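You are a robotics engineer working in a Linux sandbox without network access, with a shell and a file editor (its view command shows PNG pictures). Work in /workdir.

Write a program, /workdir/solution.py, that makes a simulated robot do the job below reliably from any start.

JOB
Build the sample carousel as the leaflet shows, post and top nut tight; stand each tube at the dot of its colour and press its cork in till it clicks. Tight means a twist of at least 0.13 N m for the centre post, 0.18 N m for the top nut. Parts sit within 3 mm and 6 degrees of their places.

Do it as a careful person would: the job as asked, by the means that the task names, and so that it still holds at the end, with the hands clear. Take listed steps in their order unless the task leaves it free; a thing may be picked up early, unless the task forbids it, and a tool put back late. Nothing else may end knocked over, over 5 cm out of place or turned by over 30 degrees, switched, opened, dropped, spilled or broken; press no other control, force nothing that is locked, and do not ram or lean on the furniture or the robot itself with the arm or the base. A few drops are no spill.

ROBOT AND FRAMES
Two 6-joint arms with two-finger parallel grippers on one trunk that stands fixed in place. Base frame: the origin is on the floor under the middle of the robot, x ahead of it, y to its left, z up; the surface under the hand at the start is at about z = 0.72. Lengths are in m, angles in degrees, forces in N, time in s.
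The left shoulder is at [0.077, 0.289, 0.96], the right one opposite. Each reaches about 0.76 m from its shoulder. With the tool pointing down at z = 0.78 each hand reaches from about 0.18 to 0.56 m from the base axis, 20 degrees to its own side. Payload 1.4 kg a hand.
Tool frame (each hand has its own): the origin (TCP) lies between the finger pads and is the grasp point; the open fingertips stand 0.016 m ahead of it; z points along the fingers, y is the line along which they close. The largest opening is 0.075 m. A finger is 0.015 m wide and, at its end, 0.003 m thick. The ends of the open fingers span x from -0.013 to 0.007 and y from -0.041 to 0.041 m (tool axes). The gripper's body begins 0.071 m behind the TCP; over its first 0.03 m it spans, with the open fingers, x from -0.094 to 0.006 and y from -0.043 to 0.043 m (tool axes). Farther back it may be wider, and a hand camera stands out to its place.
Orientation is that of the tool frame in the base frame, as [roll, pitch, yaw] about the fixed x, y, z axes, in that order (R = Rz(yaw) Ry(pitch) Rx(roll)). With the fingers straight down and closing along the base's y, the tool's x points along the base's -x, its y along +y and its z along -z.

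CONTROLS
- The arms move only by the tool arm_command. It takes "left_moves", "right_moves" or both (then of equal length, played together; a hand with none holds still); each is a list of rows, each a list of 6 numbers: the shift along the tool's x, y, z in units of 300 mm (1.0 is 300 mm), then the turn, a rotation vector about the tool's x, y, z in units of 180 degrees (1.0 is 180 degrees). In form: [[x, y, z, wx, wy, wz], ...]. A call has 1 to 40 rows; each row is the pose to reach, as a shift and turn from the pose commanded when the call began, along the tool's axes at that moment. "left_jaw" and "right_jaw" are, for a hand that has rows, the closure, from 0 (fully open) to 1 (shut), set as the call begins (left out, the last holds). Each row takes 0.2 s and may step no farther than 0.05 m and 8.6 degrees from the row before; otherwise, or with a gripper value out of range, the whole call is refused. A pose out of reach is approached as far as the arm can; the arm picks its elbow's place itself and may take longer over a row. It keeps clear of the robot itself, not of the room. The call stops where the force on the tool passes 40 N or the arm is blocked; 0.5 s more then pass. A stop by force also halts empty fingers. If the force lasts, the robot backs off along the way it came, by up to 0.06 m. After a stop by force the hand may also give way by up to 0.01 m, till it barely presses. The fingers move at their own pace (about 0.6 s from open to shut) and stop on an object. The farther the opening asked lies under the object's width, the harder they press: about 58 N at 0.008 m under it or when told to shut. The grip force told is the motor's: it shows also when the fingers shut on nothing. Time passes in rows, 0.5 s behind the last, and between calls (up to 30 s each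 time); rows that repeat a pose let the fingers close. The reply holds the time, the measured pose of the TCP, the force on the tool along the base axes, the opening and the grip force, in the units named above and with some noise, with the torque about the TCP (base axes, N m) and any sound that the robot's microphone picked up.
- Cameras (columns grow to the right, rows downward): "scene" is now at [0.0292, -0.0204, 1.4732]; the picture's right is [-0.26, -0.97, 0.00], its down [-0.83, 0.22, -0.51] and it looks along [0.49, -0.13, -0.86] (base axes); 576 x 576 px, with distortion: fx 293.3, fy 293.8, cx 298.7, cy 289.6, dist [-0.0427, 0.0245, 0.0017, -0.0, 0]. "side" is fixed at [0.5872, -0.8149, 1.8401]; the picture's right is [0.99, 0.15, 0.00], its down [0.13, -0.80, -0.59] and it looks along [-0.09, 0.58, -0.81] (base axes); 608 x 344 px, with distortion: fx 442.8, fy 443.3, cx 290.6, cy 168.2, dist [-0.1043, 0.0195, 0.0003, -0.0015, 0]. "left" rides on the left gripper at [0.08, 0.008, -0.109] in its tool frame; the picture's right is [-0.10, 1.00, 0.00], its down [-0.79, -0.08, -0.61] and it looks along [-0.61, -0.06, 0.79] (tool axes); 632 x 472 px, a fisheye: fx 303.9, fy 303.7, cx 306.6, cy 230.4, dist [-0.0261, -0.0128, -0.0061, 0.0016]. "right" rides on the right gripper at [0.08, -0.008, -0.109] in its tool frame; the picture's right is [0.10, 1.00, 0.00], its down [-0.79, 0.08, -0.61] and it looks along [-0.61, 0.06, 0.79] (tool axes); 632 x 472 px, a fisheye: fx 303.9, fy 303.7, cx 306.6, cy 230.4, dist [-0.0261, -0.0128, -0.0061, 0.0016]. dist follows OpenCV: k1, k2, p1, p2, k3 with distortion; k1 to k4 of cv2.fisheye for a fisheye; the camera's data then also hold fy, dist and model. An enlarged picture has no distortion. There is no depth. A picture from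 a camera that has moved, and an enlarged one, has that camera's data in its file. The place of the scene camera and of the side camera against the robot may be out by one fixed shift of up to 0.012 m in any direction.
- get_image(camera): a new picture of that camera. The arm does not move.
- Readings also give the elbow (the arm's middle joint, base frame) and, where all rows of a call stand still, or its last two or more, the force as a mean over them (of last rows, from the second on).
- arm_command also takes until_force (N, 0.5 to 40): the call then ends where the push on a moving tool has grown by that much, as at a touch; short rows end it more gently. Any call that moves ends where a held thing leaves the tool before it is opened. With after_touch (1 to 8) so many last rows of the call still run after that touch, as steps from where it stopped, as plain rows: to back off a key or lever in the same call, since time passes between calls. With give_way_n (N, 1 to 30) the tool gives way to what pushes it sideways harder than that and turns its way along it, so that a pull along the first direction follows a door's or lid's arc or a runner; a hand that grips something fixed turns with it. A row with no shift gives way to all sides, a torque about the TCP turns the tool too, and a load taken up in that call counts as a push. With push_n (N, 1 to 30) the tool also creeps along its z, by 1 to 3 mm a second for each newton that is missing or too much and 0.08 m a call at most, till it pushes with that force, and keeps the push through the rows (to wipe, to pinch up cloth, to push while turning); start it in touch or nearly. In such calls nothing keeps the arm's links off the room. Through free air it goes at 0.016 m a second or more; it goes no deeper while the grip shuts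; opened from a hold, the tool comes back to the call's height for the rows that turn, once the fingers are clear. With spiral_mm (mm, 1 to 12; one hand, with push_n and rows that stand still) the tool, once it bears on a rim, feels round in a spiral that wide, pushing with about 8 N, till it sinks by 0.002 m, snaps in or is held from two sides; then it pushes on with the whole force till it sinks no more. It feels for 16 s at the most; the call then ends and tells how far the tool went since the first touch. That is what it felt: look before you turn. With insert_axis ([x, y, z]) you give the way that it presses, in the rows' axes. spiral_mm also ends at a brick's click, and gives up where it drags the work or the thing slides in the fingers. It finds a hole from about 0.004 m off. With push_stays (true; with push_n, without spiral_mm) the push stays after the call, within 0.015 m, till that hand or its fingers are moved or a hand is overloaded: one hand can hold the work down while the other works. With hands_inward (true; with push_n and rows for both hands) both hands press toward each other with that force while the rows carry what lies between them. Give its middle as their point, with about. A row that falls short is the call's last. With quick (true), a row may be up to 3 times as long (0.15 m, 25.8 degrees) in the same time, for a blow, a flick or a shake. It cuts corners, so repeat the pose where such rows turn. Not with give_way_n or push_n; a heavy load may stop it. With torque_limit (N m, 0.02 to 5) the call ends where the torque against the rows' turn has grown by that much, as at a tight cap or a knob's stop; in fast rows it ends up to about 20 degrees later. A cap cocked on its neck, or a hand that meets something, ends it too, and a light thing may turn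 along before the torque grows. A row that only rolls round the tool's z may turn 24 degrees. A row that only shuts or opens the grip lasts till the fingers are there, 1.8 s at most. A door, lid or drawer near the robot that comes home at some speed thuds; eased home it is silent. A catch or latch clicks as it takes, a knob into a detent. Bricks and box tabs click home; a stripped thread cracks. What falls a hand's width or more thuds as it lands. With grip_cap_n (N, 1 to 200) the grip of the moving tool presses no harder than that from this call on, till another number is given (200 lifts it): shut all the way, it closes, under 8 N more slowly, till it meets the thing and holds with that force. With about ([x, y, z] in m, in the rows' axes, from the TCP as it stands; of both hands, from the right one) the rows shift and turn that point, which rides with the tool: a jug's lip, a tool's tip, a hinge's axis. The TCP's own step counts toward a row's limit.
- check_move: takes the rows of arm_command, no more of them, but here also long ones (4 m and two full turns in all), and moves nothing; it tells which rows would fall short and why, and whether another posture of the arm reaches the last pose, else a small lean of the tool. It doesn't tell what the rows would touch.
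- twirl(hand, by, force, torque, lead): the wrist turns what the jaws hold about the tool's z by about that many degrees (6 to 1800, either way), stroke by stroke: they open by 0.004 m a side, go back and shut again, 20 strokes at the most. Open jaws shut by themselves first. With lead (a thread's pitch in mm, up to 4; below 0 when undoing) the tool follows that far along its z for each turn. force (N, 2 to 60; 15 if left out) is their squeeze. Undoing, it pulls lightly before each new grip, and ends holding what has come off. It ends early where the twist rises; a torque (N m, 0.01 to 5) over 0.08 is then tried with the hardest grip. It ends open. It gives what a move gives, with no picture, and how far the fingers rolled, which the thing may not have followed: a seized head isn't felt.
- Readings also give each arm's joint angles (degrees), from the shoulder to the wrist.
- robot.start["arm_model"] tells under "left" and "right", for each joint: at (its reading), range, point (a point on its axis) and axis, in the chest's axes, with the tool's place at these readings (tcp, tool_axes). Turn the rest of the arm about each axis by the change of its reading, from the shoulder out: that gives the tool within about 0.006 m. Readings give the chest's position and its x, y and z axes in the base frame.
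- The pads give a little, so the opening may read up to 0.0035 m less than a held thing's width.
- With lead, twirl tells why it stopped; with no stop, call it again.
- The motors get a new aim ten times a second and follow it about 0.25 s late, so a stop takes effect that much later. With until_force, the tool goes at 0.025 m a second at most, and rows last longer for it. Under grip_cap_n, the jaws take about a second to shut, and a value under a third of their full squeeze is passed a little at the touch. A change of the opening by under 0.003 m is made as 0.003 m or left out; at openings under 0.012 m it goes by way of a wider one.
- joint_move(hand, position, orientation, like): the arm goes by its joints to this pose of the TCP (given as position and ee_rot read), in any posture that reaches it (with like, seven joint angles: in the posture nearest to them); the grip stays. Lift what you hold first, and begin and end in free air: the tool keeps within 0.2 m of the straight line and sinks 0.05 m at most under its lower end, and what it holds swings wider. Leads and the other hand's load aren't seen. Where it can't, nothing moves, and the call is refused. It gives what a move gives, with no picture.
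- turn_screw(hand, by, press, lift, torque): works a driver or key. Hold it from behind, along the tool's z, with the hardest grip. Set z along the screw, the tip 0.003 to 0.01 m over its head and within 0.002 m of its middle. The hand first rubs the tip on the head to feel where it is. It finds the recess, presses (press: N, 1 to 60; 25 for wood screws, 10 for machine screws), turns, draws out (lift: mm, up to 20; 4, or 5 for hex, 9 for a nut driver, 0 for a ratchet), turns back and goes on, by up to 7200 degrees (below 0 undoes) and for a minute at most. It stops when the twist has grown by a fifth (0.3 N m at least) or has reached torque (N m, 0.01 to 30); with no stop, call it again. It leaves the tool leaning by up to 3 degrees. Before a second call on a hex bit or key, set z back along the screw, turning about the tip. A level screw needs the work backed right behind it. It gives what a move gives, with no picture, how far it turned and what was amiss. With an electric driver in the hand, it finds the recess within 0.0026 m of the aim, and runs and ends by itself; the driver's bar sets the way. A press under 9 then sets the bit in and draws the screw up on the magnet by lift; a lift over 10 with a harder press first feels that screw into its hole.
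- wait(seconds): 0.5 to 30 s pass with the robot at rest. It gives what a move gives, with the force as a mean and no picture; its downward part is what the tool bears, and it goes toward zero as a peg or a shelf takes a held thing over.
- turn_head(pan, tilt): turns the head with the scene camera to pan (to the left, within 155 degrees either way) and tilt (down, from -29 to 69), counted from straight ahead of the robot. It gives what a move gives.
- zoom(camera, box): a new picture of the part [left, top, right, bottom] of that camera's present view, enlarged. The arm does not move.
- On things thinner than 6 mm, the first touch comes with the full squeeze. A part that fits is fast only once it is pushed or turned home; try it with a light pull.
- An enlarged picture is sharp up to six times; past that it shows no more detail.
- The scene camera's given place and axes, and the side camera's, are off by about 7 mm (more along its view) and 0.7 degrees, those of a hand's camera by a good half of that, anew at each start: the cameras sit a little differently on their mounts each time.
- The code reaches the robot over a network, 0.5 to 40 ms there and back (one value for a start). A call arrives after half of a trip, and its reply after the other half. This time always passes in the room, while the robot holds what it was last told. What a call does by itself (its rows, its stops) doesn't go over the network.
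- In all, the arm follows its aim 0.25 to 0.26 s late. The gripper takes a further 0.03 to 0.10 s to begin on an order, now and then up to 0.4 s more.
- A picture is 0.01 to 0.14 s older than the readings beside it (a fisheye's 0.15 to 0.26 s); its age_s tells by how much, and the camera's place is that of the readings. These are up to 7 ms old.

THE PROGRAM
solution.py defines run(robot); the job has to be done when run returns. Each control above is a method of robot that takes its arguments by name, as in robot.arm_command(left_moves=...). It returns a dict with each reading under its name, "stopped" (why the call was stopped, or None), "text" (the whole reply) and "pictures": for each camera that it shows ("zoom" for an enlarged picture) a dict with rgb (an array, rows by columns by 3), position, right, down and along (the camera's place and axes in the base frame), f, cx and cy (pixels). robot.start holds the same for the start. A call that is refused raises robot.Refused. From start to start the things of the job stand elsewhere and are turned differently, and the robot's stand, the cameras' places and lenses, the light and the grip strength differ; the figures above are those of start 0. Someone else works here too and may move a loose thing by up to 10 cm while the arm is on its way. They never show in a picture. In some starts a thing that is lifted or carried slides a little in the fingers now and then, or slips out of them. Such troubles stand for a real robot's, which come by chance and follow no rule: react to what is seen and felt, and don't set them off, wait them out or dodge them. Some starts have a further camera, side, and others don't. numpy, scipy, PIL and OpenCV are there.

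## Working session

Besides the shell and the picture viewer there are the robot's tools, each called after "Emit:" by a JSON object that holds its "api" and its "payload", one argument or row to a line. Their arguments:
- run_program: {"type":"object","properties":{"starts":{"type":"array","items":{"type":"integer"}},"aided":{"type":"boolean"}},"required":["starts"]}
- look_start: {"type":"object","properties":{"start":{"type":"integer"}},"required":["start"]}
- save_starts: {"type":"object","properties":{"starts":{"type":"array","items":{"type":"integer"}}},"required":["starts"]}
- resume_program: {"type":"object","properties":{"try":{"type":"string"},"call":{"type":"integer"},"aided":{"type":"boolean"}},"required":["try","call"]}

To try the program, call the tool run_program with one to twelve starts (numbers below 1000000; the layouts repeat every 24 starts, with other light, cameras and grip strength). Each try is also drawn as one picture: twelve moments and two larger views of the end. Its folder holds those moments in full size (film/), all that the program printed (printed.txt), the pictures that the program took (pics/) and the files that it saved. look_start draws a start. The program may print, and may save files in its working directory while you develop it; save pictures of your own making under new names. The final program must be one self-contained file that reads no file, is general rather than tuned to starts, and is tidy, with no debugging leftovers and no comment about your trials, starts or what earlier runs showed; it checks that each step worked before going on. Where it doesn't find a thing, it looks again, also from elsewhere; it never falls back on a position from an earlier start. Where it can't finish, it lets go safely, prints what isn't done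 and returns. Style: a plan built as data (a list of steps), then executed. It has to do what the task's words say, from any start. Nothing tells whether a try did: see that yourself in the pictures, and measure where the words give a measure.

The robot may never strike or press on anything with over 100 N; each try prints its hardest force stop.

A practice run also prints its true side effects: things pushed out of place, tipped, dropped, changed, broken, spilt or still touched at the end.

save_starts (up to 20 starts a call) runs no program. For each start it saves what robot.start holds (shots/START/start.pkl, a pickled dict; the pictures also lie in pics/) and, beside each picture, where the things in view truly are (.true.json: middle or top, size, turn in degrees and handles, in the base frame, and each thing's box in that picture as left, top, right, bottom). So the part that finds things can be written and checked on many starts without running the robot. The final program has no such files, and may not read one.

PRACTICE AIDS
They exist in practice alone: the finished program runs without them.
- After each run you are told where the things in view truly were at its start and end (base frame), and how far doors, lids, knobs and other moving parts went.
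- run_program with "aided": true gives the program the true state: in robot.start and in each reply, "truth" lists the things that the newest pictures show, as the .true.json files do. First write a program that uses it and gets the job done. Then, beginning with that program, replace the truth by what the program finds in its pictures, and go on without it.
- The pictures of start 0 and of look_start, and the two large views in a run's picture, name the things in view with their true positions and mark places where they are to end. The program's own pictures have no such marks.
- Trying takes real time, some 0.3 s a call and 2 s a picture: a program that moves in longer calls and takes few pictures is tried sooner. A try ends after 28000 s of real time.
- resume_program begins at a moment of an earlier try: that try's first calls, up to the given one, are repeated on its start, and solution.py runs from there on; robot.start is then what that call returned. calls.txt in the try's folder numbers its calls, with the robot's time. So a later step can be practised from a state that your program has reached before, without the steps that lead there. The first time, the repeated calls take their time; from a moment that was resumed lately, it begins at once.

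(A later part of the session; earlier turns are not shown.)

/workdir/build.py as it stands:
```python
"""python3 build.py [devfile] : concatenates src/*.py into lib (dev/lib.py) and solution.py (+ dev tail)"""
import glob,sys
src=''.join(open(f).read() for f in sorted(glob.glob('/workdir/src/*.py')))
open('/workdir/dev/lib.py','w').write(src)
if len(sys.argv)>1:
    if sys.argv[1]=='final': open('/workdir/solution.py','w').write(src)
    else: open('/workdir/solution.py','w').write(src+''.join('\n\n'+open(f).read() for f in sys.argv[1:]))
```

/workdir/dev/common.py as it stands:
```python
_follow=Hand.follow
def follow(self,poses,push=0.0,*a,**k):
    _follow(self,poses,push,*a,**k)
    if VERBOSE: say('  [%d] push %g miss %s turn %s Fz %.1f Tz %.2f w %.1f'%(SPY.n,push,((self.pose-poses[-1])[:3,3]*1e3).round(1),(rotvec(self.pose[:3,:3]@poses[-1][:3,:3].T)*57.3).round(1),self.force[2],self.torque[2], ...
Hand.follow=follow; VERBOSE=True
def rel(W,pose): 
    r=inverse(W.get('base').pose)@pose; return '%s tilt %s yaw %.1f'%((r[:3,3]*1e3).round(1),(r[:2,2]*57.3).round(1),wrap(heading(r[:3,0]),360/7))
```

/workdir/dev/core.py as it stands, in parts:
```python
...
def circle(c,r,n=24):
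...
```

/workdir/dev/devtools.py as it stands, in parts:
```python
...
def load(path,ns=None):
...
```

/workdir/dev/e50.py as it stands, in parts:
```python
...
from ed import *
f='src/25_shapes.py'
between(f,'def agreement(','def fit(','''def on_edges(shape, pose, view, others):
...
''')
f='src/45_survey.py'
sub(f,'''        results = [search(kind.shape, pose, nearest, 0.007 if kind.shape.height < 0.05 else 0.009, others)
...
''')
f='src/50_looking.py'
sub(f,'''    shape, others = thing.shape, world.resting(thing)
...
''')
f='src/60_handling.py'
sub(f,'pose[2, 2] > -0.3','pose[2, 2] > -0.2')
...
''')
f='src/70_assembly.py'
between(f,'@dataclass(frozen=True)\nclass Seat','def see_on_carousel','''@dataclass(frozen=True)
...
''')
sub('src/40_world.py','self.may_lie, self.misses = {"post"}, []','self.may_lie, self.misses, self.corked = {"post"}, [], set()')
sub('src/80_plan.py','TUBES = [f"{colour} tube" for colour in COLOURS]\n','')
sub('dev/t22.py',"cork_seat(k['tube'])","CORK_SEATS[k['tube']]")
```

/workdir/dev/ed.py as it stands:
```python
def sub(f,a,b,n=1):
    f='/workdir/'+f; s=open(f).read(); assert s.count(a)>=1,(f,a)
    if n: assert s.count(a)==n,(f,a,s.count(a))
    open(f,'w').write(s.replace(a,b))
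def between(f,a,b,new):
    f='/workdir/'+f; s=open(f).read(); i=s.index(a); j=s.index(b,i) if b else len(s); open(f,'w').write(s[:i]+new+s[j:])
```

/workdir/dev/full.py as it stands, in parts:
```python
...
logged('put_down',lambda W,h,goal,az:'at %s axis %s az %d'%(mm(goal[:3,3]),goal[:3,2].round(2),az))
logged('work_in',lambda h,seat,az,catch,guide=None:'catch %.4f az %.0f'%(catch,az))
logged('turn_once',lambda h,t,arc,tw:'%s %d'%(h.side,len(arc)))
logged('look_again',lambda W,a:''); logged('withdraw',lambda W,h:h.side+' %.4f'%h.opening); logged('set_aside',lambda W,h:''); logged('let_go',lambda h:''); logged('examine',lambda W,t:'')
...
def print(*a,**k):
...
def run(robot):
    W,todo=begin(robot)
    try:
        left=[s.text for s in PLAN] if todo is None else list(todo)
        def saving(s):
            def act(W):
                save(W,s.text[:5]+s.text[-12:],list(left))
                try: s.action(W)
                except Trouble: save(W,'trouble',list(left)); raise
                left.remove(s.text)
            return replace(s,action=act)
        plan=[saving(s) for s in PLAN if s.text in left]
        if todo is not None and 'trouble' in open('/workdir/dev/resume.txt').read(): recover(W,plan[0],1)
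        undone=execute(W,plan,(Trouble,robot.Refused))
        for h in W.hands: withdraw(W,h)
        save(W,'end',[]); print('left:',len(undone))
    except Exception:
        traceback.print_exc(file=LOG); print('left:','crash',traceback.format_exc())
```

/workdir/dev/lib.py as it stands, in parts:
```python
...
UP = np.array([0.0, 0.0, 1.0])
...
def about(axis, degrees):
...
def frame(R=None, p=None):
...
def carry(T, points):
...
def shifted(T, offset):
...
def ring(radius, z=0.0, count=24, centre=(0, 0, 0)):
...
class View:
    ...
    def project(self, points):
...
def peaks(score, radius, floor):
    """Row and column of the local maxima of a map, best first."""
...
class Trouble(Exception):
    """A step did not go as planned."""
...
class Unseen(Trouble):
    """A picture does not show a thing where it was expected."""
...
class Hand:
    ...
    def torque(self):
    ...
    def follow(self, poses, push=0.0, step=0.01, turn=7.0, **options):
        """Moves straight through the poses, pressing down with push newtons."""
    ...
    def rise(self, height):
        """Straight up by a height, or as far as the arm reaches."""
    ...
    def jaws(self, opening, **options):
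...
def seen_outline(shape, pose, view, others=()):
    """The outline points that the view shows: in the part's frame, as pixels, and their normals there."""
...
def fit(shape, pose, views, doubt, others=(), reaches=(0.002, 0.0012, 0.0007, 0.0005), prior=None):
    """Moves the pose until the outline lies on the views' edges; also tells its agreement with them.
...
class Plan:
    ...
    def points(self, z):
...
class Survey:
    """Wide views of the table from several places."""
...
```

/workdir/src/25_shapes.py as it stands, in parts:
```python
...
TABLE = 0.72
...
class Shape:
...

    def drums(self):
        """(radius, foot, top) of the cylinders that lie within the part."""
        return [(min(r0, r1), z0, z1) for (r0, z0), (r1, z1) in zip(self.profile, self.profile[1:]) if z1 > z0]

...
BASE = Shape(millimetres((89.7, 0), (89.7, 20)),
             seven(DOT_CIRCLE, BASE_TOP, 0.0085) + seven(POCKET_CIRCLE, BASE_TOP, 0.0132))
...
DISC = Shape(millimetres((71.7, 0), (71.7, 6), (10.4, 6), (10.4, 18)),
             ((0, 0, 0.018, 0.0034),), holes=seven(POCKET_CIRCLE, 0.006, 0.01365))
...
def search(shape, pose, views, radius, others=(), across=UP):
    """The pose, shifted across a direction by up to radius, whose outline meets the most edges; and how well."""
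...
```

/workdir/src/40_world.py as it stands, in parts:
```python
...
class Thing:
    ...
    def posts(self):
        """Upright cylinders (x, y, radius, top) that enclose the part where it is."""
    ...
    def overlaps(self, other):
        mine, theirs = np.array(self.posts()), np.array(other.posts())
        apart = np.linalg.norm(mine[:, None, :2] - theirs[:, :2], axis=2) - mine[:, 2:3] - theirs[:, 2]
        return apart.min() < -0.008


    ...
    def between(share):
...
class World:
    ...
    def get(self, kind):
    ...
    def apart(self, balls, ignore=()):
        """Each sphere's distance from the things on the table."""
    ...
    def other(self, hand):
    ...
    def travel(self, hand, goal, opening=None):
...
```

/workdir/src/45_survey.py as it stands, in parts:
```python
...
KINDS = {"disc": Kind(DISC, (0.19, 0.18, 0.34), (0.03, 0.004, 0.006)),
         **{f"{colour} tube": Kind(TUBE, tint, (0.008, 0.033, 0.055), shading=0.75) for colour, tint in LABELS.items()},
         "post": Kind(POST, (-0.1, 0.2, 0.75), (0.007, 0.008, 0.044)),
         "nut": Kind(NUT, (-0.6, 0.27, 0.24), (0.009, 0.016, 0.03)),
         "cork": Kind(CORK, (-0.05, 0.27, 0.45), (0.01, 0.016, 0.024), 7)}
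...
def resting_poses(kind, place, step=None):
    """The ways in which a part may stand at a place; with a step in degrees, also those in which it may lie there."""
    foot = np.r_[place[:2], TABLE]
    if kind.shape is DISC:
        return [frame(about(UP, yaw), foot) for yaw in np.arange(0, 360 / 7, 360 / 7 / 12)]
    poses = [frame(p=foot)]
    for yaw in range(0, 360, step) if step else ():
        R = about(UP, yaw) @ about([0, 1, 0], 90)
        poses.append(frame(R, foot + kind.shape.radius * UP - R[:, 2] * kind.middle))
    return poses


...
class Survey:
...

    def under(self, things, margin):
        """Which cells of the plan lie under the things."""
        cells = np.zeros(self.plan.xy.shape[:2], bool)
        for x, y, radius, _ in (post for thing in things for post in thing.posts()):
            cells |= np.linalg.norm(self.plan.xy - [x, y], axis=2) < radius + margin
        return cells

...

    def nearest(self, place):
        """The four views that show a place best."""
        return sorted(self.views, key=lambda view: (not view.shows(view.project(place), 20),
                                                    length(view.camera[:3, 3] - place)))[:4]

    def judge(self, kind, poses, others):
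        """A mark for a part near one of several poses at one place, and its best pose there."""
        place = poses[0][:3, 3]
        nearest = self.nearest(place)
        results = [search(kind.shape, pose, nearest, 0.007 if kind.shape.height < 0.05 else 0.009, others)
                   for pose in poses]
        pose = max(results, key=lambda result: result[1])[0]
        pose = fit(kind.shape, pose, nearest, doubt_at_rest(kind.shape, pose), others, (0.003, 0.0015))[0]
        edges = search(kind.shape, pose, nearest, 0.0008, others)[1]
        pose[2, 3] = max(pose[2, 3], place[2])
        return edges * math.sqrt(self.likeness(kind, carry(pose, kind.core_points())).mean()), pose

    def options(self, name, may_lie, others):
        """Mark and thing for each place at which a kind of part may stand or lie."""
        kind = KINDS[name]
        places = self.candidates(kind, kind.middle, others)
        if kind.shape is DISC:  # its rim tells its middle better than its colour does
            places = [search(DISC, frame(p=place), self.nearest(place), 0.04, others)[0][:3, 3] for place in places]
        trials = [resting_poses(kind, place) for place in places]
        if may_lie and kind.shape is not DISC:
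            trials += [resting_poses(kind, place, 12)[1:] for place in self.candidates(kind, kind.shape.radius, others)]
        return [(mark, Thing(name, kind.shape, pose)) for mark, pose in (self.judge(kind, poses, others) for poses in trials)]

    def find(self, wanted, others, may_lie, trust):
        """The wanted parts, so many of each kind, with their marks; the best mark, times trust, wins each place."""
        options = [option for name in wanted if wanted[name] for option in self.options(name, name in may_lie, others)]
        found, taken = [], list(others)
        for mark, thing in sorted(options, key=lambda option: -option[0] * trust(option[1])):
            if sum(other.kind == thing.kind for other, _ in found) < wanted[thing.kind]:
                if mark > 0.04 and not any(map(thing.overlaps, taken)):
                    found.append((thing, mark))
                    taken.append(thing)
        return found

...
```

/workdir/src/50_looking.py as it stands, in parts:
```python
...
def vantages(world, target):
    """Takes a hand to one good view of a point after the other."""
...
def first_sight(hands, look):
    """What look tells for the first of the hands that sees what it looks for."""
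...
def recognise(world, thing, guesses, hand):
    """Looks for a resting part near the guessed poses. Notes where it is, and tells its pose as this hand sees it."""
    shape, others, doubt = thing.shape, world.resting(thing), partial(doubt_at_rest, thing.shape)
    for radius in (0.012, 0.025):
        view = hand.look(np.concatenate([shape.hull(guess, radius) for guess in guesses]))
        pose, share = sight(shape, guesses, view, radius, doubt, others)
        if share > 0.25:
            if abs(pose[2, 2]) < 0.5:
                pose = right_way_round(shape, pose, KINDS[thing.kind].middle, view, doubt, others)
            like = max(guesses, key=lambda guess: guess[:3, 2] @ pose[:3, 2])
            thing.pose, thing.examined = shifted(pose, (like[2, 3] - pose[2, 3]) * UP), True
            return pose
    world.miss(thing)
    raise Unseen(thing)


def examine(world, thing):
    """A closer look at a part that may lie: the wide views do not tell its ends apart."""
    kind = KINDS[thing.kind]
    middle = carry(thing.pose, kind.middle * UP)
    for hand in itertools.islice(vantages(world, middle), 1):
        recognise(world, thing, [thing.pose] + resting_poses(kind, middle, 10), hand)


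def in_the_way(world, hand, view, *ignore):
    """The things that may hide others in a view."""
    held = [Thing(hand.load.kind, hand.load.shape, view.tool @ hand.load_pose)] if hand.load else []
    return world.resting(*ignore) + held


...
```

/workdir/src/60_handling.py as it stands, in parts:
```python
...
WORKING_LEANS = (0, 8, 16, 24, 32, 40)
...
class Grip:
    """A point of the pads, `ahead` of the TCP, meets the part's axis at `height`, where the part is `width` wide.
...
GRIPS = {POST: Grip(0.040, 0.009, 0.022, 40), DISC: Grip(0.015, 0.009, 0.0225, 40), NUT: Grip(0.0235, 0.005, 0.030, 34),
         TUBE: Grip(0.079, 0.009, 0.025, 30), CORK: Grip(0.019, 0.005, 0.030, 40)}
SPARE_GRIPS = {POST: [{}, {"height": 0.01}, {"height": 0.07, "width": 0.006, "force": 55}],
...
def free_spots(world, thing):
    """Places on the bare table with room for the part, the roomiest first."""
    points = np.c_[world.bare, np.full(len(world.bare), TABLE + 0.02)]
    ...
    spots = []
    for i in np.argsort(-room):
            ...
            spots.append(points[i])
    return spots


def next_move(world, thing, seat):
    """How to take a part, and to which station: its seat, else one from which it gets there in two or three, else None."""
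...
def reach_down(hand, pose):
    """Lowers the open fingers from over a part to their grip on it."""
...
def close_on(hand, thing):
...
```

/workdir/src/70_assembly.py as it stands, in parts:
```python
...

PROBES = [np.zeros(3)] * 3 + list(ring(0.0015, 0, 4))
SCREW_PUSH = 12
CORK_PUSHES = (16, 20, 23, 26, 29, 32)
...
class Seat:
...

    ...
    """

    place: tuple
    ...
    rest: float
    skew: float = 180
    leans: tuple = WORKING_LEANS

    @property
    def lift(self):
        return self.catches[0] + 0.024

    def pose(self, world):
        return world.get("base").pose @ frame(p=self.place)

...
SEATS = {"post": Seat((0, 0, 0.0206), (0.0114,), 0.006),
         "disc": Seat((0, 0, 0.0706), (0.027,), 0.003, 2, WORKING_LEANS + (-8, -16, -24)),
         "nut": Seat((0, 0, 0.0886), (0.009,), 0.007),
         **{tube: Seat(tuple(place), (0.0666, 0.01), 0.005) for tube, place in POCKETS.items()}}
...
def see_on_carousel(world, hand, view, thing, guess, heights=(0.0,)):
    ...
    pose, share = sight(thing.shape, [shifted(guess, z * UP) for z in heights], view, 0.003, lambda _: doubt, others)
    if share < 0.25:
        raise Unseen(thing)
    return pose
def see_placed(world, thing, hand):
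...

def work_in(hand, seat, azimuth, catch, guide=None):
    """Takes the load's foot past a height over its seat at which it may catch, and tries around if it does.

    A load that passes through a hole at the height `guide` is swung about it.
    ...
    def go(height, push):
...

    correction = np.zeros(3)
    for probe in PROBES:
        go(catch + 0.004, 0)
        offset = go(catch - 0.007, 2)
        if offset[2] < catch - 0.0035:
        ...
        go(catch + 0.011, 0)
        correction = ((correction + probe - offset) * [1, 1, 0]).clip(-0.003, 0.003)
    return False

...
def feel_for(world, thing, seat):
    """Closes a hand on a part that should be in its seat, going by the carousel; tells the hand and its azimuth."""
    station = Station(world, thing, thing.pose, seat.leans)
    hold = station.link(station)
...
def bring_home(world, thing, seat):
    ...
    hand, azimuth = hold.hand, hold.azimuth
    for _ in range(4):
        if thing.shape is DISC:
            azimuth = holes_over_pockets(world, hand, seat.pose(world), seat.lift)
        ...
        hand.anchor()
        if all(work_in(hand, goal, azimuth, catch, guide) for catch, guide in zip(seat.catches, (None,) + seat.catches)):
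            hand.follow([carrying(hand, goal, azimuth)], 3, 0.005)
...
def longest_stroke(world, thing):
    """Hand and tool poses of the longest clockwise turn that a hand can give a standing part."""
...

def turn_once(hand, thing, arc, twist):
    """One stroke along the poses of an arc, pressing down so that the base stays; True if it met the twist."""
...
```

```bash
cd /workdir && cat > /tmp/e1.py <<'EOF'
import sys; sys.path.insert(0,'/workdir/dev')
from ed import *
# 1. disc leans
sub('src/70_assembly.py',"    leans: tuple = WORKING_LEANS\n","")
sub('src/70_assembly.py',", 0.003, 2, WORKING_LEANS + (-8, -16, -24)),",", 0.003, 2),")
sub('src/70_assembly.py',"thing.pose, seat.leans)","thing.pose, WORKING_LEANS)")
sub('src/60_handling.py',"seat.leans","WORKING_LEANS")
sub('dev/t22.py',"seat.leans","WORKING_LEANS")
# 2. probes
sub('src/70_assembly.py',"PROBES = [np.zeros(3)] * 3 + list(ring(0.0015, 0, 4))\n",
"CENTRE = [np.zeros(3)]\nPROBES = [CENTRE * 3] + [CENTRE + list(side * ring(radius, 0, 3)) for radius in (0.0015, 0.0027) for side in (1, -1)]\n")
sub('src/70_assembly.py','''def work_in(hand, seat, azimuth, catch, guide=None):
    """Takes the load's foot past a height over its seat at which it may catch, and tries around if it does.
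''','''def work_in(hand, seat, azimuth, probes, catch, guide):
    """Takes the load's foot past a height over its seat at which it may catch, trying one offset after the other.
''')
sub('src/70_assembly.py','''    correction = np.zeros(3)
    for probe in PROBES:
        go(catch + 0.004, 0)
''','''    correction = offset = np.zeros(3)
    for probe in probes:
        correction = ((correction + probe - offset) * [1, 1, 0]).clip(-0.004, 0.004)
        go(catch + 0.004, 0)
''')
sub('src/70_assembly.py','''        correction = ((correction + probe - offset) * [1, 1, 0]).clip(-0.003, 0.003)\n''','')
sub('src/70_assembly.py','''    for _ in range(4):
        if thing.shape is DISC:''','''    for probes in PROBES:
        if thing.shape is DISC:''')
sub('src/70_assembly.py',"if all(work_in(hand, goal, azimuth, catch, guide) for catch, guide in zip(seat.catches, (None,) + seat.catches)):",
"if all(work_in(hand, goal, azimuth, probes, *heights) for heights in zip(seat.catches, (None,) + seat.catches)):")
sub('src/60_handling.py',"TUBE: Grip(0.079, 0.009, 0.025, 30)","TUBE: Grip(0.079, 0.009, 0.025, 45)")
sub('dev/full.py',"lambda h,seat,az,catch,guide=None:","lambda h,seat,az,probes,catch,guide=None:")
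# 3. tighten
between('src/70_assembly.py','def turn_once(',None,'''def turn_once(hand, thing, arc, twist, met):
    """One stroke along the poses of an arc, pressing down so that the base stays.

    Counts on from `met` how often it meets the twist, and ends at the second time.
    """
    close_on(hand, thing)
    hand.follow(arc[:1], SCREW_PUSH)
    at = 0
    while at < len(arc) - 1 and met < 2:
        ahead = arc[at + 1:at + (2 if met else 4)]
        hand.follow(ahead, SCREW_PUSH, turn=5.1)
        at += len(ahead)
        met += int(hand.torque[2] > twist)
    hand.follow([arc[at]], 0)
    hand.jaws(thing.grip.opening)
    if met < 2:
        hand.follow(arc[at - 1::-1], step=0.03, turn=8.4)
    return met


def tighten(world, kind, twist):
    """Screws a part down in strokes until it sits on its seat and has twice resisted with more than the twist."""
    thing, seat = world.get(kind), SEATS[kind]
    met = 0
    for _ in range(14):
        hand, arc = longest_stroke(world, thing)
        world.travel(hand, shifted(arc[0], thing.place + thing.headroom * UP), thing.grip.opening)
        see_placed(world, thing, hand)
        if met == 2 and thing.place[2] - seat.pose(world)[2, 3] < 0.001:
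            return
        met %= 2
        poses = [shifted(pose, np.r_[seat.pose(world)[:2, 3], thing.place[2]]) for pose in arc]
        reach_down(hand, poses[0])
        for _ in range(4):
            if met < 2:
                met = turn_once(hand, thing, poses, twist, met)
        hand.rise(thing.headroom)
    raise Trouble(f"the {kind} does not get tight")
''')
sub('dev/full.py',"lambda h,t,arc,tw:'%s %d'%(h.side,len(arc))","lambda h,t,arc,tw,met:'%s %d met %d'%(h.side,len(arc),met)")
# 4. levels
sub('src/40_world.py','''    @property
    def grip(self):''','''    @property
    def bottom(self):
        return self.place[2] - (0.0 if self.upright else self.shape.radius)

    @property
    def grip(self):''')
sub('src/40_world.py',"        return apart.min() < -0.008\n","        return ((apart < -0.008) & (theirs[:, 3] > self.bottom + 0.004)).any()\n")
sub('src/45_survey.py','''    foot = np.r_[place[:2], TABLE]
    if kind.shape is DISC:
        return [frame(about(UP, yaw), foot) for yaw in np.arange(0, 360 / 7, 360 / 7 / 12)]
    poses = [frame(p=foot)]
''','''    if kind.shape is DISC:
        return [frame(about(UP, yaw), place) for yaw in np.arange(0, 360 / 7, 360 / 7 / 12)]
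    poses = [frame(p=place)]
''')
sub('src/45_survey.py',"frame(R, foot + kind.shape.radius","frame(R, place + kind.shape.radius")
between('src/45_survey.py','    def under(self','    def nearest(','''    def heights(self, things, margin):
        """For each cell of the plan, the top of the table or of the highest of the things there."""
        heights = np.full(self.plan.xy.shape[:2], TABLE)
        for x, y, radius, top in (post for thing in things for post in thing.posts()):
            heights = np.maximum(heights, top * (np.linalg.norm(self.plan.xy - [x, y], axis=2) < radius + margin))
        return heights

    def under(self, things, margin):
        return self.heights(things, margin) > TABLE

    def candidates(self, kind, level, height, others):
        """Free places on a level over which, at a height, something has the colour of a kind of part."""
        likeness = self.likeness(kind, self.plan.points(level + height)).astype(np.float32)
        likeness[self.heights(others, 0.002) != level] = 0
        inner, outer = (cv2.GaussianBlur(likeness, (0, 0), size * kind.shape.radius / self.plan.cell)
                        for size in (0.5, 1.5))
        cells = peaks(inner - 0.8 * outer, 6, 0.02)[:4 + 2 * kind.count]
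        return [self.plan.place(cell, level) for cell in cells]

''')
between('src/45_survey.py','    def options(self','    def find(','''    def trials(self, kind, may_lie, others):
        """For each place at which a kind of part may be, its poses there. One that may lie may be on the carousel, too."""
        if kind.shape is DISC:  # its rim tells its middle better than its colour does
            for place in self.candidates(kind, TABLE, kind.middle, others):
                yield resting_poses(kind, search(DISC, frame(p=place), self.nearest(place), 0.04, others)[0][:3, 3])
            return
        for level in [TABLE] + [thing.posts()[0][3] for thing in others if may_lie and thing.shape in (BASE, DISC)]:
            for place in self.candidates(kind, level, kind.middle, others):
                yield resting_poses(kind, place)
            for place in self.candidates(kind, level, kind.shape.radius, others) if may_lie else ():
                yield resting_poses(kind, place, 12)[1:]

    def options(self, name, may_lie, others):
        kind = KINDS[name]
        judged = (self.judge(kind, poses, others) for poses in self.trials(kind, may_lie, others))
        return [(mark, Thing(name, kind.shape, pose)) for mark, pose in judged]

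''')
sub('src/60_handling.py','''    return spots


def next_move''','''    return [np.r_[spot[:2], TABLE] for spot in spots]


def next_move''')
# 5. examine, threshold
between('src/50_looking.py','def examine(','def in_the_way(','''def examine(world, thing):
    """A closer look at a part that may lie: the wide views do not tell its ends apart."""
    kind = KINDS[thing.kind]
    middle = carry(thing.pose, kind.middle * UP)
    guesses = [thing.pose] + resting_poses(kind, np.r_[middle[:2], thing.bottom], 10)
    first_sight(itertools.islice(vantages(world, middle), 3), partial(recognise, world, thing, guesses))


''')
sub('src/50_looking.py',"        if share > 0.25:\n            if abs(pose","        if share > shape.least_share:\n            if abs(pose")
sub('src/25_shapes.py','''    def drums(self):''','''    @property
    def least_share(self):
        """The agreement with a picture from which on the part counts as seen; the edges of glass are faint."""
        return 0.25 if self.clear_above > self.height else 0.2

    def drums(self):''')
sub('src/60_handling.py',"    if share < 0.25:\n        raise Unseen(hand.load)","    if share < shape.least_share:\n        raise Unseen(hand.load)")
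EOF
python3 /tmp/e1.py && python3 build.py && cat dev/t68.py && grep -n "resting_poses(" src/*.py
```

```text
import glob,re,sys,collections,numpy as np
C=collections.defaultdict(list)
for r in sorted(sum((glob.glob('/workdir/runs/%s_*'%a) for a in sys.argv[1:]),[])):
    try: L=open(r+'/dev.log').read().split('\n')
    except: continue
    seen=set()
    for l in L:
        if l.startswith('  found'):
            for m in re.finditer(r'(\w{3}) (\d+) \[(.*?)\]( lying)?',l):
                C[m[1]+(m[4] or '')].append(int(m[2]))
                if int(m[2])<12 and (m[1],m[2]) not in seen: print(r[14:],m[0]); seen.add((m[1],m[2]))
for k,v in C.items(): print(k,len(v),np.percentile(v,[0,5,50]))
src/45_survey.py:45:def resting_poses(kind, place, step=None):
src/45_survey.py:152:                yield resting_poses(kind, search(DISC, frame(p=place), self.nearest(place), 0.04, others)[0][:3, 3])
src/45_survey.py:156:                yield resting_poses(kind, place)
src/45_survey.py:158:                yield resting_poses(kind, place, 12)[1:]
src/50_looking.py:149:    guesses = [thing.pose] + resting_poses(kind, np.r_[middle[:2], thing.bottom], 10)
src/60_handling.py:110:    standing = [Station(world, thing, resting_poses(kind, spot)[0]) for spot in spots]
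src/60_handling.py:120:            for pose in resting_poses(kind, spot, 30)[1:]:
src/60_handling.py:260:    poses = [pose for spot in free_spots(world, thing)[:10] for pose in resting_poses(KINDS[thing.kind], spot, 45)]
src/60_handling.py:321:            stations = (Station(world, cork, resting_poses(KINDS["cork"], spot)[0]) for spot in free_spots(world, cork))
```

```bash
cd /workdir && cat dev/devtools.py | head -60; ls runs/032_start1025/sv runs/032_start1015/sv; grep -l "take_stock\|Survey(" dev/t*.py | tail -5
```

```text
import pickle, sys, os, cv2, numpy as np, json, glob
np.set_printoptions(precision=4,suppress=True,linewidth=160)
class _Log:
    def write(s,t):
        with open('dev.log','a') as f: f.write(t)
    def flush(s): pass
LOG=_Log()
class _P(pickle.Pickler):
    def persistent_id(s,o):
        if isinstance(o,np.ndarray) and o.dtype==np.uint8 and o.ndim==3: return ('png',cv2.imencode('.png',o)[1].tobytes())
        if type(o).__name__ in ('View','Thing','Shape','Plan','Stack','Grip'): return ('obj',type(o).__name__,id(o),{k:v for k,v in o.__dict__.items() if k not in ('edge_fields','tints','smoothed')})
        return None
def dump(o,path):
    with open(path,'wb') as f: _P(f).dump(o)
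def load(path,ns=None):
    if ns is None:
        import lib; ns=lib.__dict__
    memo={}
    class U(pickle.Unpickler):
        def persistent_load(s,p):
            if p[0]=='png': return cv2.imdecode(np.frombuffer(p[1],np.uint8),1)
            if p[2] not in memo:
                o=object.__new__(ns[p[1]]); o.__dict__.update(p[3]); p[1]=='View' and o.__dict__.update(edge_fields={},smoothed={}); p[1]=='Shape' and o.__dict__.setdefault('holes',()); memo[p[2]]=o
            return memo[p[2]]
    with open(path,'rb') as f: return U(f).load()
def true_things(s):
    th={}
    for f in glob.glob(f'/workdir/shots/{s%24}/pics/*.true.json'):
        for t in json.load(open(f))['things']: th[(t['name'],tuple(t['centre']))]=t
    return list(th.values())
runs/032_start1015/sv:
0085.pkl
0141.pkl
0218.pkl
0389.pkl
0624.pkl
0694.pkl
0752.pkl
0806.pkl
0910.pkl
1053.pkl

runs/032_start1025/sv:
0086.pkl
0155.pkl
0202.pkl
dev/t69.py
dev/t70.py
dev/t71.py
dev/t73.py
dev/t74.py
```

```bash
cd /workdir/dev && cat > t80.py <<'EOF'
"""re-run saved surveys: python3 t80.py files..."""
from devtools import *; from lib import *; import time
for f in sys.argv[1:]:
    d=load(f); t0=time.time()
    for t in d['things']: t.shape=BASE if t.kind=='base' else KINDS[t.kind].shape
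    S=Survey(d['views'],d['base'])
    built=[t for t in d['things'] if t.placed]
    wanted={n:k.count-sum(t.kind==n for t in built) for n,k in KINDS.items()}
    out=[]
    for n in d['may_lie']:
        if n in KINDS and wanted[n]:
            o=sorted(S.options(n,True,built),key=lambda x:-x[0])
            deck=[x for x in o if x[1].bottom>TABLE+.01]
            out.append(n+': '+' | '.join('%.2f %s%s'%(m,(t.place*1e3).round().astype(int),'' if t.upright else ' ly') for m,t in o[:2]+deck[:1]))
    print(f[8:],'; '.join(out),'%.0fs'%(time.time()-t0),flush=True)
EOF
(timeout 500 python3 t80.py ../runs/032_start1025/sv/*.pkl ../runs/032_start1015/sv/0{141,752,806}.pkl > /tmp/a.txt 2>&1 &) ; timeout 500 python3 t80.py $(for r in ../runs/030_*; do ls $r/sv/*.pkl | head -1; done); cat /tmp/a.txt
```

```text
030_start100/sv/0086.pkl post: 0.39 [ 372 -147  731] ly | 0.27 [ 375 -192  731] ly | 0.10 [382 -58 751] ly 13s
030_start101/sv/0086.pkl post: 0.31 [ 377 -284  731] ly | 0.21 [ 348 -316  731] ly | 0.09 [ 356 -198  751] ly 12s
030_start102/sv/0085.pkl post: 0.58 [ 437 -179  731] ly | 0.22 [ 446 -182  731] ly | 0.08 [348 -82 751] ly 13s
030_start103/sv/0085.pkl post: 0.41 [ 396 -165  731] ly | 0.40 [ 395 -164  731] ly | 0.10 [ 358 -117  751] ly 14s
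030_start104/sv/0086.pkl post: 0.43 [ 404 -217  731] ly | 0.27 [ 397 -171  731] ly | 0.10 [392 -94 752] ly 13s
030_start105/sv/0084.pkl post: 0.40 [452  35 731] ly | 0.30 [414   6 731] ly | 0.07 [308  73 751] ly 12s
030_start106/sv/0088.pkl post: 0.41 [ 601 -193  720] | 0.22 [ 678 -438  731] ly | 0.08 [453 -91 751] ly 13s
030_start107/sv/0085.pkl post: 0.52 [ 332 -189  732] ly | 0.20 [ 333 -200  720] | 0.09 [ 369 -112  752] ly 15s
030_start96/sv/0086.pkl post: 0.41 [ 420 -260  731] ly | 0.29 [ 422 -269  731] ly | 0.10 [ 386 -117  751] ly 11s
030_start97/sv/0088.pkl post: 0.32 [400 141 731] ly | 0.13 [584 268 720] | 0.11 [493 -69 751] ly 13s
030_start98/sv/0087.pkl post: 0.37 [ 445 -202  731] ly | 0.12 [533 148 733] ly | 0.10 [449 -84 751] ly 11s
030_start99/sv/0086.pkl post: 0.34 [ 510 -143  731] ly | 0.17 [ 483 -175  731] ly | 0.08 [420 -84 752] ly 10s
032_start1025/sv/0086.pkl post: 0.40 [ 404 -229  731] ly | 0.12 [613  54 731] ly | 0.08 [ 388 -109  752] ly 14s
032_start1025/sv/0155.pkl post: 0.14 [ 459 -176  752] ly | 0.10 [574  99 720] | 0.14 [ 459 -176  752] ly 11s
032_start1025/sv/0202.pkl post: 0.12 [624  60 731] ly | 0.12 [547  -6 731] ly | 0.09 [ 470 -170  751] ly 13s
032_start1015/sv/0141.pkl post: 0.31 [ 411 -204  731] ly | 0.18 [ 416 -230  731] ly | 0.08 [342 -87 752] ly 13s
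032_start1015/sv/0752.pkl yellow tube: 0.08 [293 -63 752] ly | 0.07 [ 323 -112  740] | 0.08 [293 -63 752] ly 34s
032_start1015/sv/0806.pkl yellow tube: 0.08 [ 352 -133  751] ly | 0.06 [ 219 -105  733] ly | 0.08 [ 352 -133  751] ly; purple tube: 0.10 [451 261 720] | 0.10 [450 290 733] ly | 0.04 [ 397 -141  752] ly 40s
```

```bash
cd /workdir/dev && ls ../runs/032_start1025; grep -n "DROP\|found\|trouble" ../runs/032_start1025/dev.log | cut -c1-200; cat > t81.py <<'EOF'
from devtools import *; from lib import *
d=load(sys.argv[1]); name=sys.argv[2]
for t in d['things']: t.shape=BASE if t.kind=='base' else KINDS[t.kind].shape
S=Survey(d['views'],d['base']); built=[t for t in d['things'] if t.placed]
o=sorted(S.options(name,True,built),key=lambda x:-x[0]); deck=[x for x in o if x[1].bottom>TABLE+.01]
t=deck[0][1]; ims=[]
print(d['base'][:3,3],t.place,t.pose[:3,2])
for v in S.nearest(t.place):
    im=cv2.resize(v.rgb[...,::-1],None,fx=4,fy=4,interpolation=cv2.INTER_CUBIC)
    for u in seen_outline(t.shape,t.pose,v,built)[1]: cv2.circle(im,tuple(((u+.5)*4).round().astype(int).tolist()),1,(0,255,0),-1)
    c=(v.project(t.place)*4).astype(int); im=cv2.copyMakeBorder(im,250,250,250,250,0); ims.append(im[c[1]:c[1]+500,c[0]:c[0]+500])
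cv2.imwrite('/tmp/o.png',np.vstack([np.hstack(ims[:2]),np.hstack(ims[2:])]))
EOF
python3 t81.py ../runs/032_start1025/sv/0155.pkl post
```

```text
calls.txt
dev.log
film
film.png
ov
pics
printed.txt
sg
solution.py
st
sv
51:  found cor 66 [337 -65], cor 66 [500  23], cor 66 [494 108], dis 65 [ 233 -335], cor 64 [ 268 -127], cor 63 [ 324 -171], cor 62 [416  28], cor 62 [363   4], nut 52 [436  85], pur 41 [610 199], ora
89:## [119] DROP post at [ 417 -182  800] axis [-0.58  0.78  0.23]
90:== trouble: call 121, t 205, real 443, cpu 55
91:>> [121] trouble with 'stand the post on the base's stud': the held thing left the tool
108:  found cor 66 [ 325 -170], cor 65 [494 109], cor 65 [ 269 -126], cor 64 [364   4], cor 64 [336 -64], cor 63 [500  23], cor 61 [416  29], nut 44 [437  86], dis 43 [ 236 -329], pur 40 [612 199], or
115:== trouble: call 161, t 275, real 587, cpu 85
116:>> [161] trouble with 'stand the post on the base's stud': the post is not seen where it should be
135:  found cor 65 [500  23], cor 65 [494 109], dis 65 [ 234 -335], cor 65 [337 -64], cor 63 [363   4], cor 62 [ 324 -170], cor 61 [ 268 -127], cor 60 [416  28], nut 50 [436  85], pur 40 [612 199], or
167:    except Trouble: save(W,'trouble',list(left)); raise
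201:    except Trouble: save(W,'trouble',list(left)); raise
[ 0.4679 -0.1354  0.7196] [ 0.4592 -0.1759  0.7524] [-0.4794  0.8776  0.0013]
```

View /tmp/o.png

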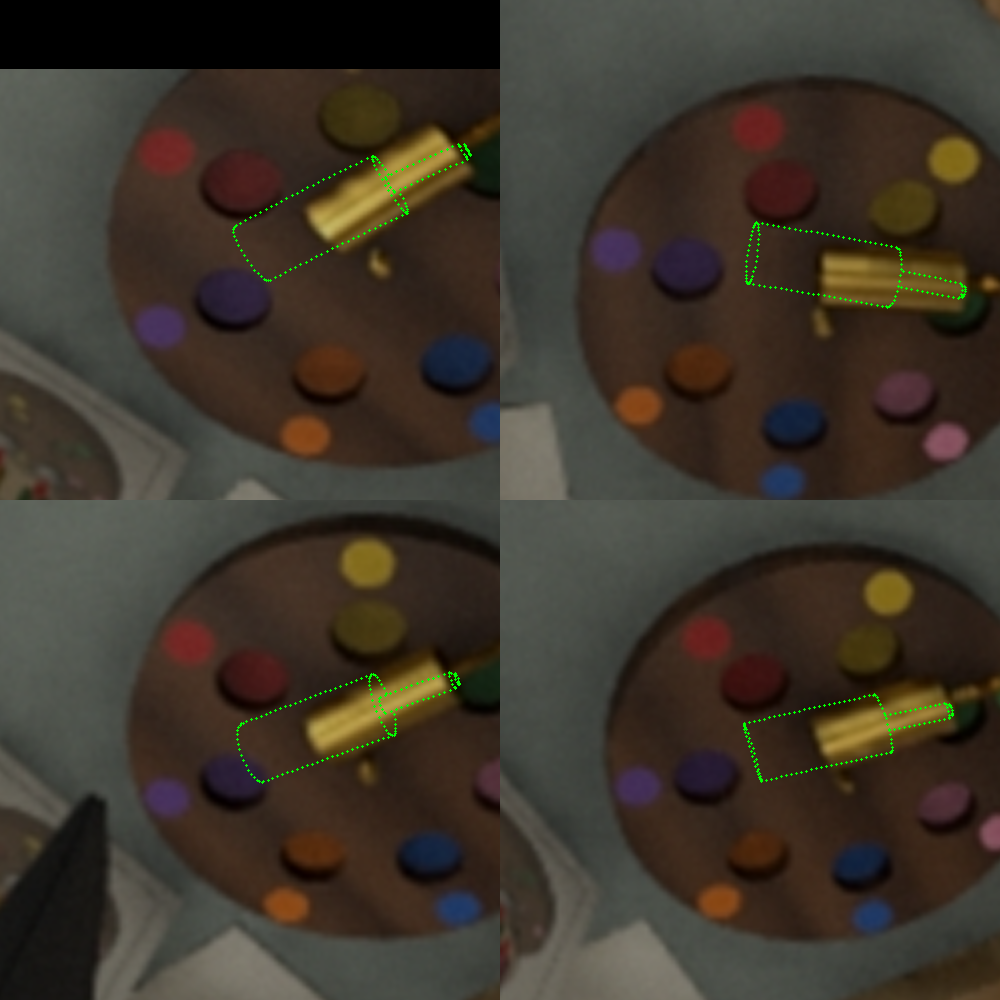

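```bash
cd /workdir && python3 - <<'EOF'
import sys; sys.path.insert(0,'/workdir/dev')
from ed import *
sub('src/45_survey.py','''        pose = max(results, key=lambda result: result[1])[0]
        pose = fit(''','''        pose = max(results, key=lambda result: result[1])[0]
        if pose[2, 2] < 0.5:  # its colour does not tell well where a lying part ends
            pose = max((search(kind.shape, frame(pose[:3, :3], carry(pose, z * UP)), nearest, 0.006, others)
                        for z in np.linspace(-0.3, 0.3, 5) * kind.shape.height), key=lambda result: result[1])[0]
        pose = fit(''')
EOF
python3 build.py; cd dev; (timeout 500 python3 t80.py ../runs/032_start1025/sv/*.pkl ../runs/032_start1015/sv/0{141,752,806}.pkl > /tmp/a.txt 2>&1 &) ; timeout 500 python3 t80.py $(for r in ../runs/030_*; do ls $r/sv/*.pkl | head -1; done); cat /tmp/a.txt
```

```text
030_start100/sv/0086.pkl post: 0.44 [ 371 -144  731] ly | 0.28 [ 374 -193  731] ly | 0.10 [382 -58 751] ly 13s
030_start101/sv/0086.pkl post: 0.32 [ 378 -282  731] ly | 0.27 [ 344 -319  732] ly | 0.09 [ 356 -197  751] ly 13s
030_start102/sv/0085.pkl post: 0.58 [ 437 -179  731] ly | 0.58 [ 437 -179  731] ly | 0.07 [341 -70 751] ly 14s
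030_start103/sv/0085.pkl post: 0.41 [ 396 -164  731] ly | 0.41 [ 396 -164  731] ly | 0.10 [ 358 -117  751] ly 15s
030_start104/sv/0086.pkl post: 0.43 [ 404 -217  731] ly | 0.29 [ 398 -167  731] ly | 0.10 [391 -94 753] ly 13s
030_start105/sv/0084.pkl post: 0.40 [453  35 731] ly | 0.30 [412   6 731] ly | 0.07 [333 145 751] ly 14s
030_start106/sv/0088.pkl post: 0.41 [ 601 -193  720] | 0.22 [ 679 -437  731] ly | 0.08 [453 -91 751] ly 13s
030_start107/sv/0085.pkl post: 0.52 [ 332 -189  732] ly | 0.20 [ 333 -200  720] | 0.09 [ 369 -112  751] ly 15s
030_start96/sv/0086.pkl post: 0.43 [ 419 -262  731] ly | 0.43 [ 419 -262  731] ly | 0.10 [ 386 -118  751] ly 13s
030_start97/sv/0088.pkl post: 0.32 [400 140 731] ly | 0.13 [584 268 720] | 0.11 [492 -67 752] ly 14s
030_start98/sv/0087.pkl post: 0.36 [ 445 -202  731] ly | 0.13 [535 147 732] ly | 0.10 [449 -84 751] ly 13s
030_start99/sv/0086.pkl post: 0.37 [ 512 -142  731] ly | 0.30 [ 479 -179  731] ly | 0.08 [419 -84 752] ly 12s
032_start1025/sv/0086.pkl post: 0.41 [ 404 -229  732] ly | 0.13 [612  55 731] ly | 0.08 [ 387 -109  753] ly 14s
032_start1025/sv/0155.pkl post: 0.29 [ 448 -154  751] ly | 0.10 [574  99 720] | 0.29 [ 448 -154  751] ly 11s
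032_start1025/sv/0202.pkl post: 0.33 [ 453 -150  751] ly | 0.14 [614  62 732] ly | 0.33 [ 453 -150  751] ly 13s
032_start1015/sv/0141.pkl post: 0.31 [ 411 -204  731] ly | 0.19 [ 416 -230  731] ly | 0.07 [333 -75 751] ly 14s
032_start1015/sv/0752.pkl yellow tube: 0.07 [ 323 -112  740] | 0.07 [ 550 -413  733] ly | 0.07 [ 323 -112  740] 33s
032_start1015/sv/0806.pkl purple tube: 0.10 [451 261 720] | 0.10 [449 290 733] ly | 0.04 [ 396 -141  751] ly; yellow tube: 0.06 [ 550 -409  733] ly | 0.06 [ 553 -406  720] | 0.05 [358   9 808] ly 40s
```

```bash
cd /workdir && python3 build.py dev/harness.py dev/common.py dev/full.py && rm -rf src_bak12 && cp -r src src_bak12
cd dev && timeout 300 python3 t22.py 100 104 113; df -h /workdir | tail -1
```

```text
100 pos r-110:8~l-40:9>r24:18 [r8 200] dis r0:14 nut r8:18 [r8 200] pur r56:10>r16:13 pin l40:13 yel l48:15>l40:12 blu r56:10>r24:14 gre r56:9>r16:15 red l68:11>r16:15 ora l68:11>r24:12 l40:11 r32:12 r16:14 r40:12 r24:14 r24:14 l32:12 behind -45 24s
104 pos r-92:8~l-52:8>l16:18 [r8 200] dis r-8:16>r0:11 nut l16:17 [r8 200] pin l16:15 pur l32:13 yel l24:14 blu l32:13 gre l32:13 red l40:12 ora l56:12>r32:10 l24:14 l32:13 r40:12 l16:14 r16:14 r16:14 l24:14 behind -45 29s
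113 pos r-44:10>r24:18 [r32 140] dis r24:17 nut r24:18 [r40 140] yel l40:13 pin r32:13 pur l40:14>r40:11 red l24:18>r40:12 gre l32:13 ora l40:6 blu l40:12 r40:13 l32:13 r40:12 r24:14 r24:14 r16:14 r24:13 behind 0 11s
/dev/vda        252G   14G   68G  18% /
```

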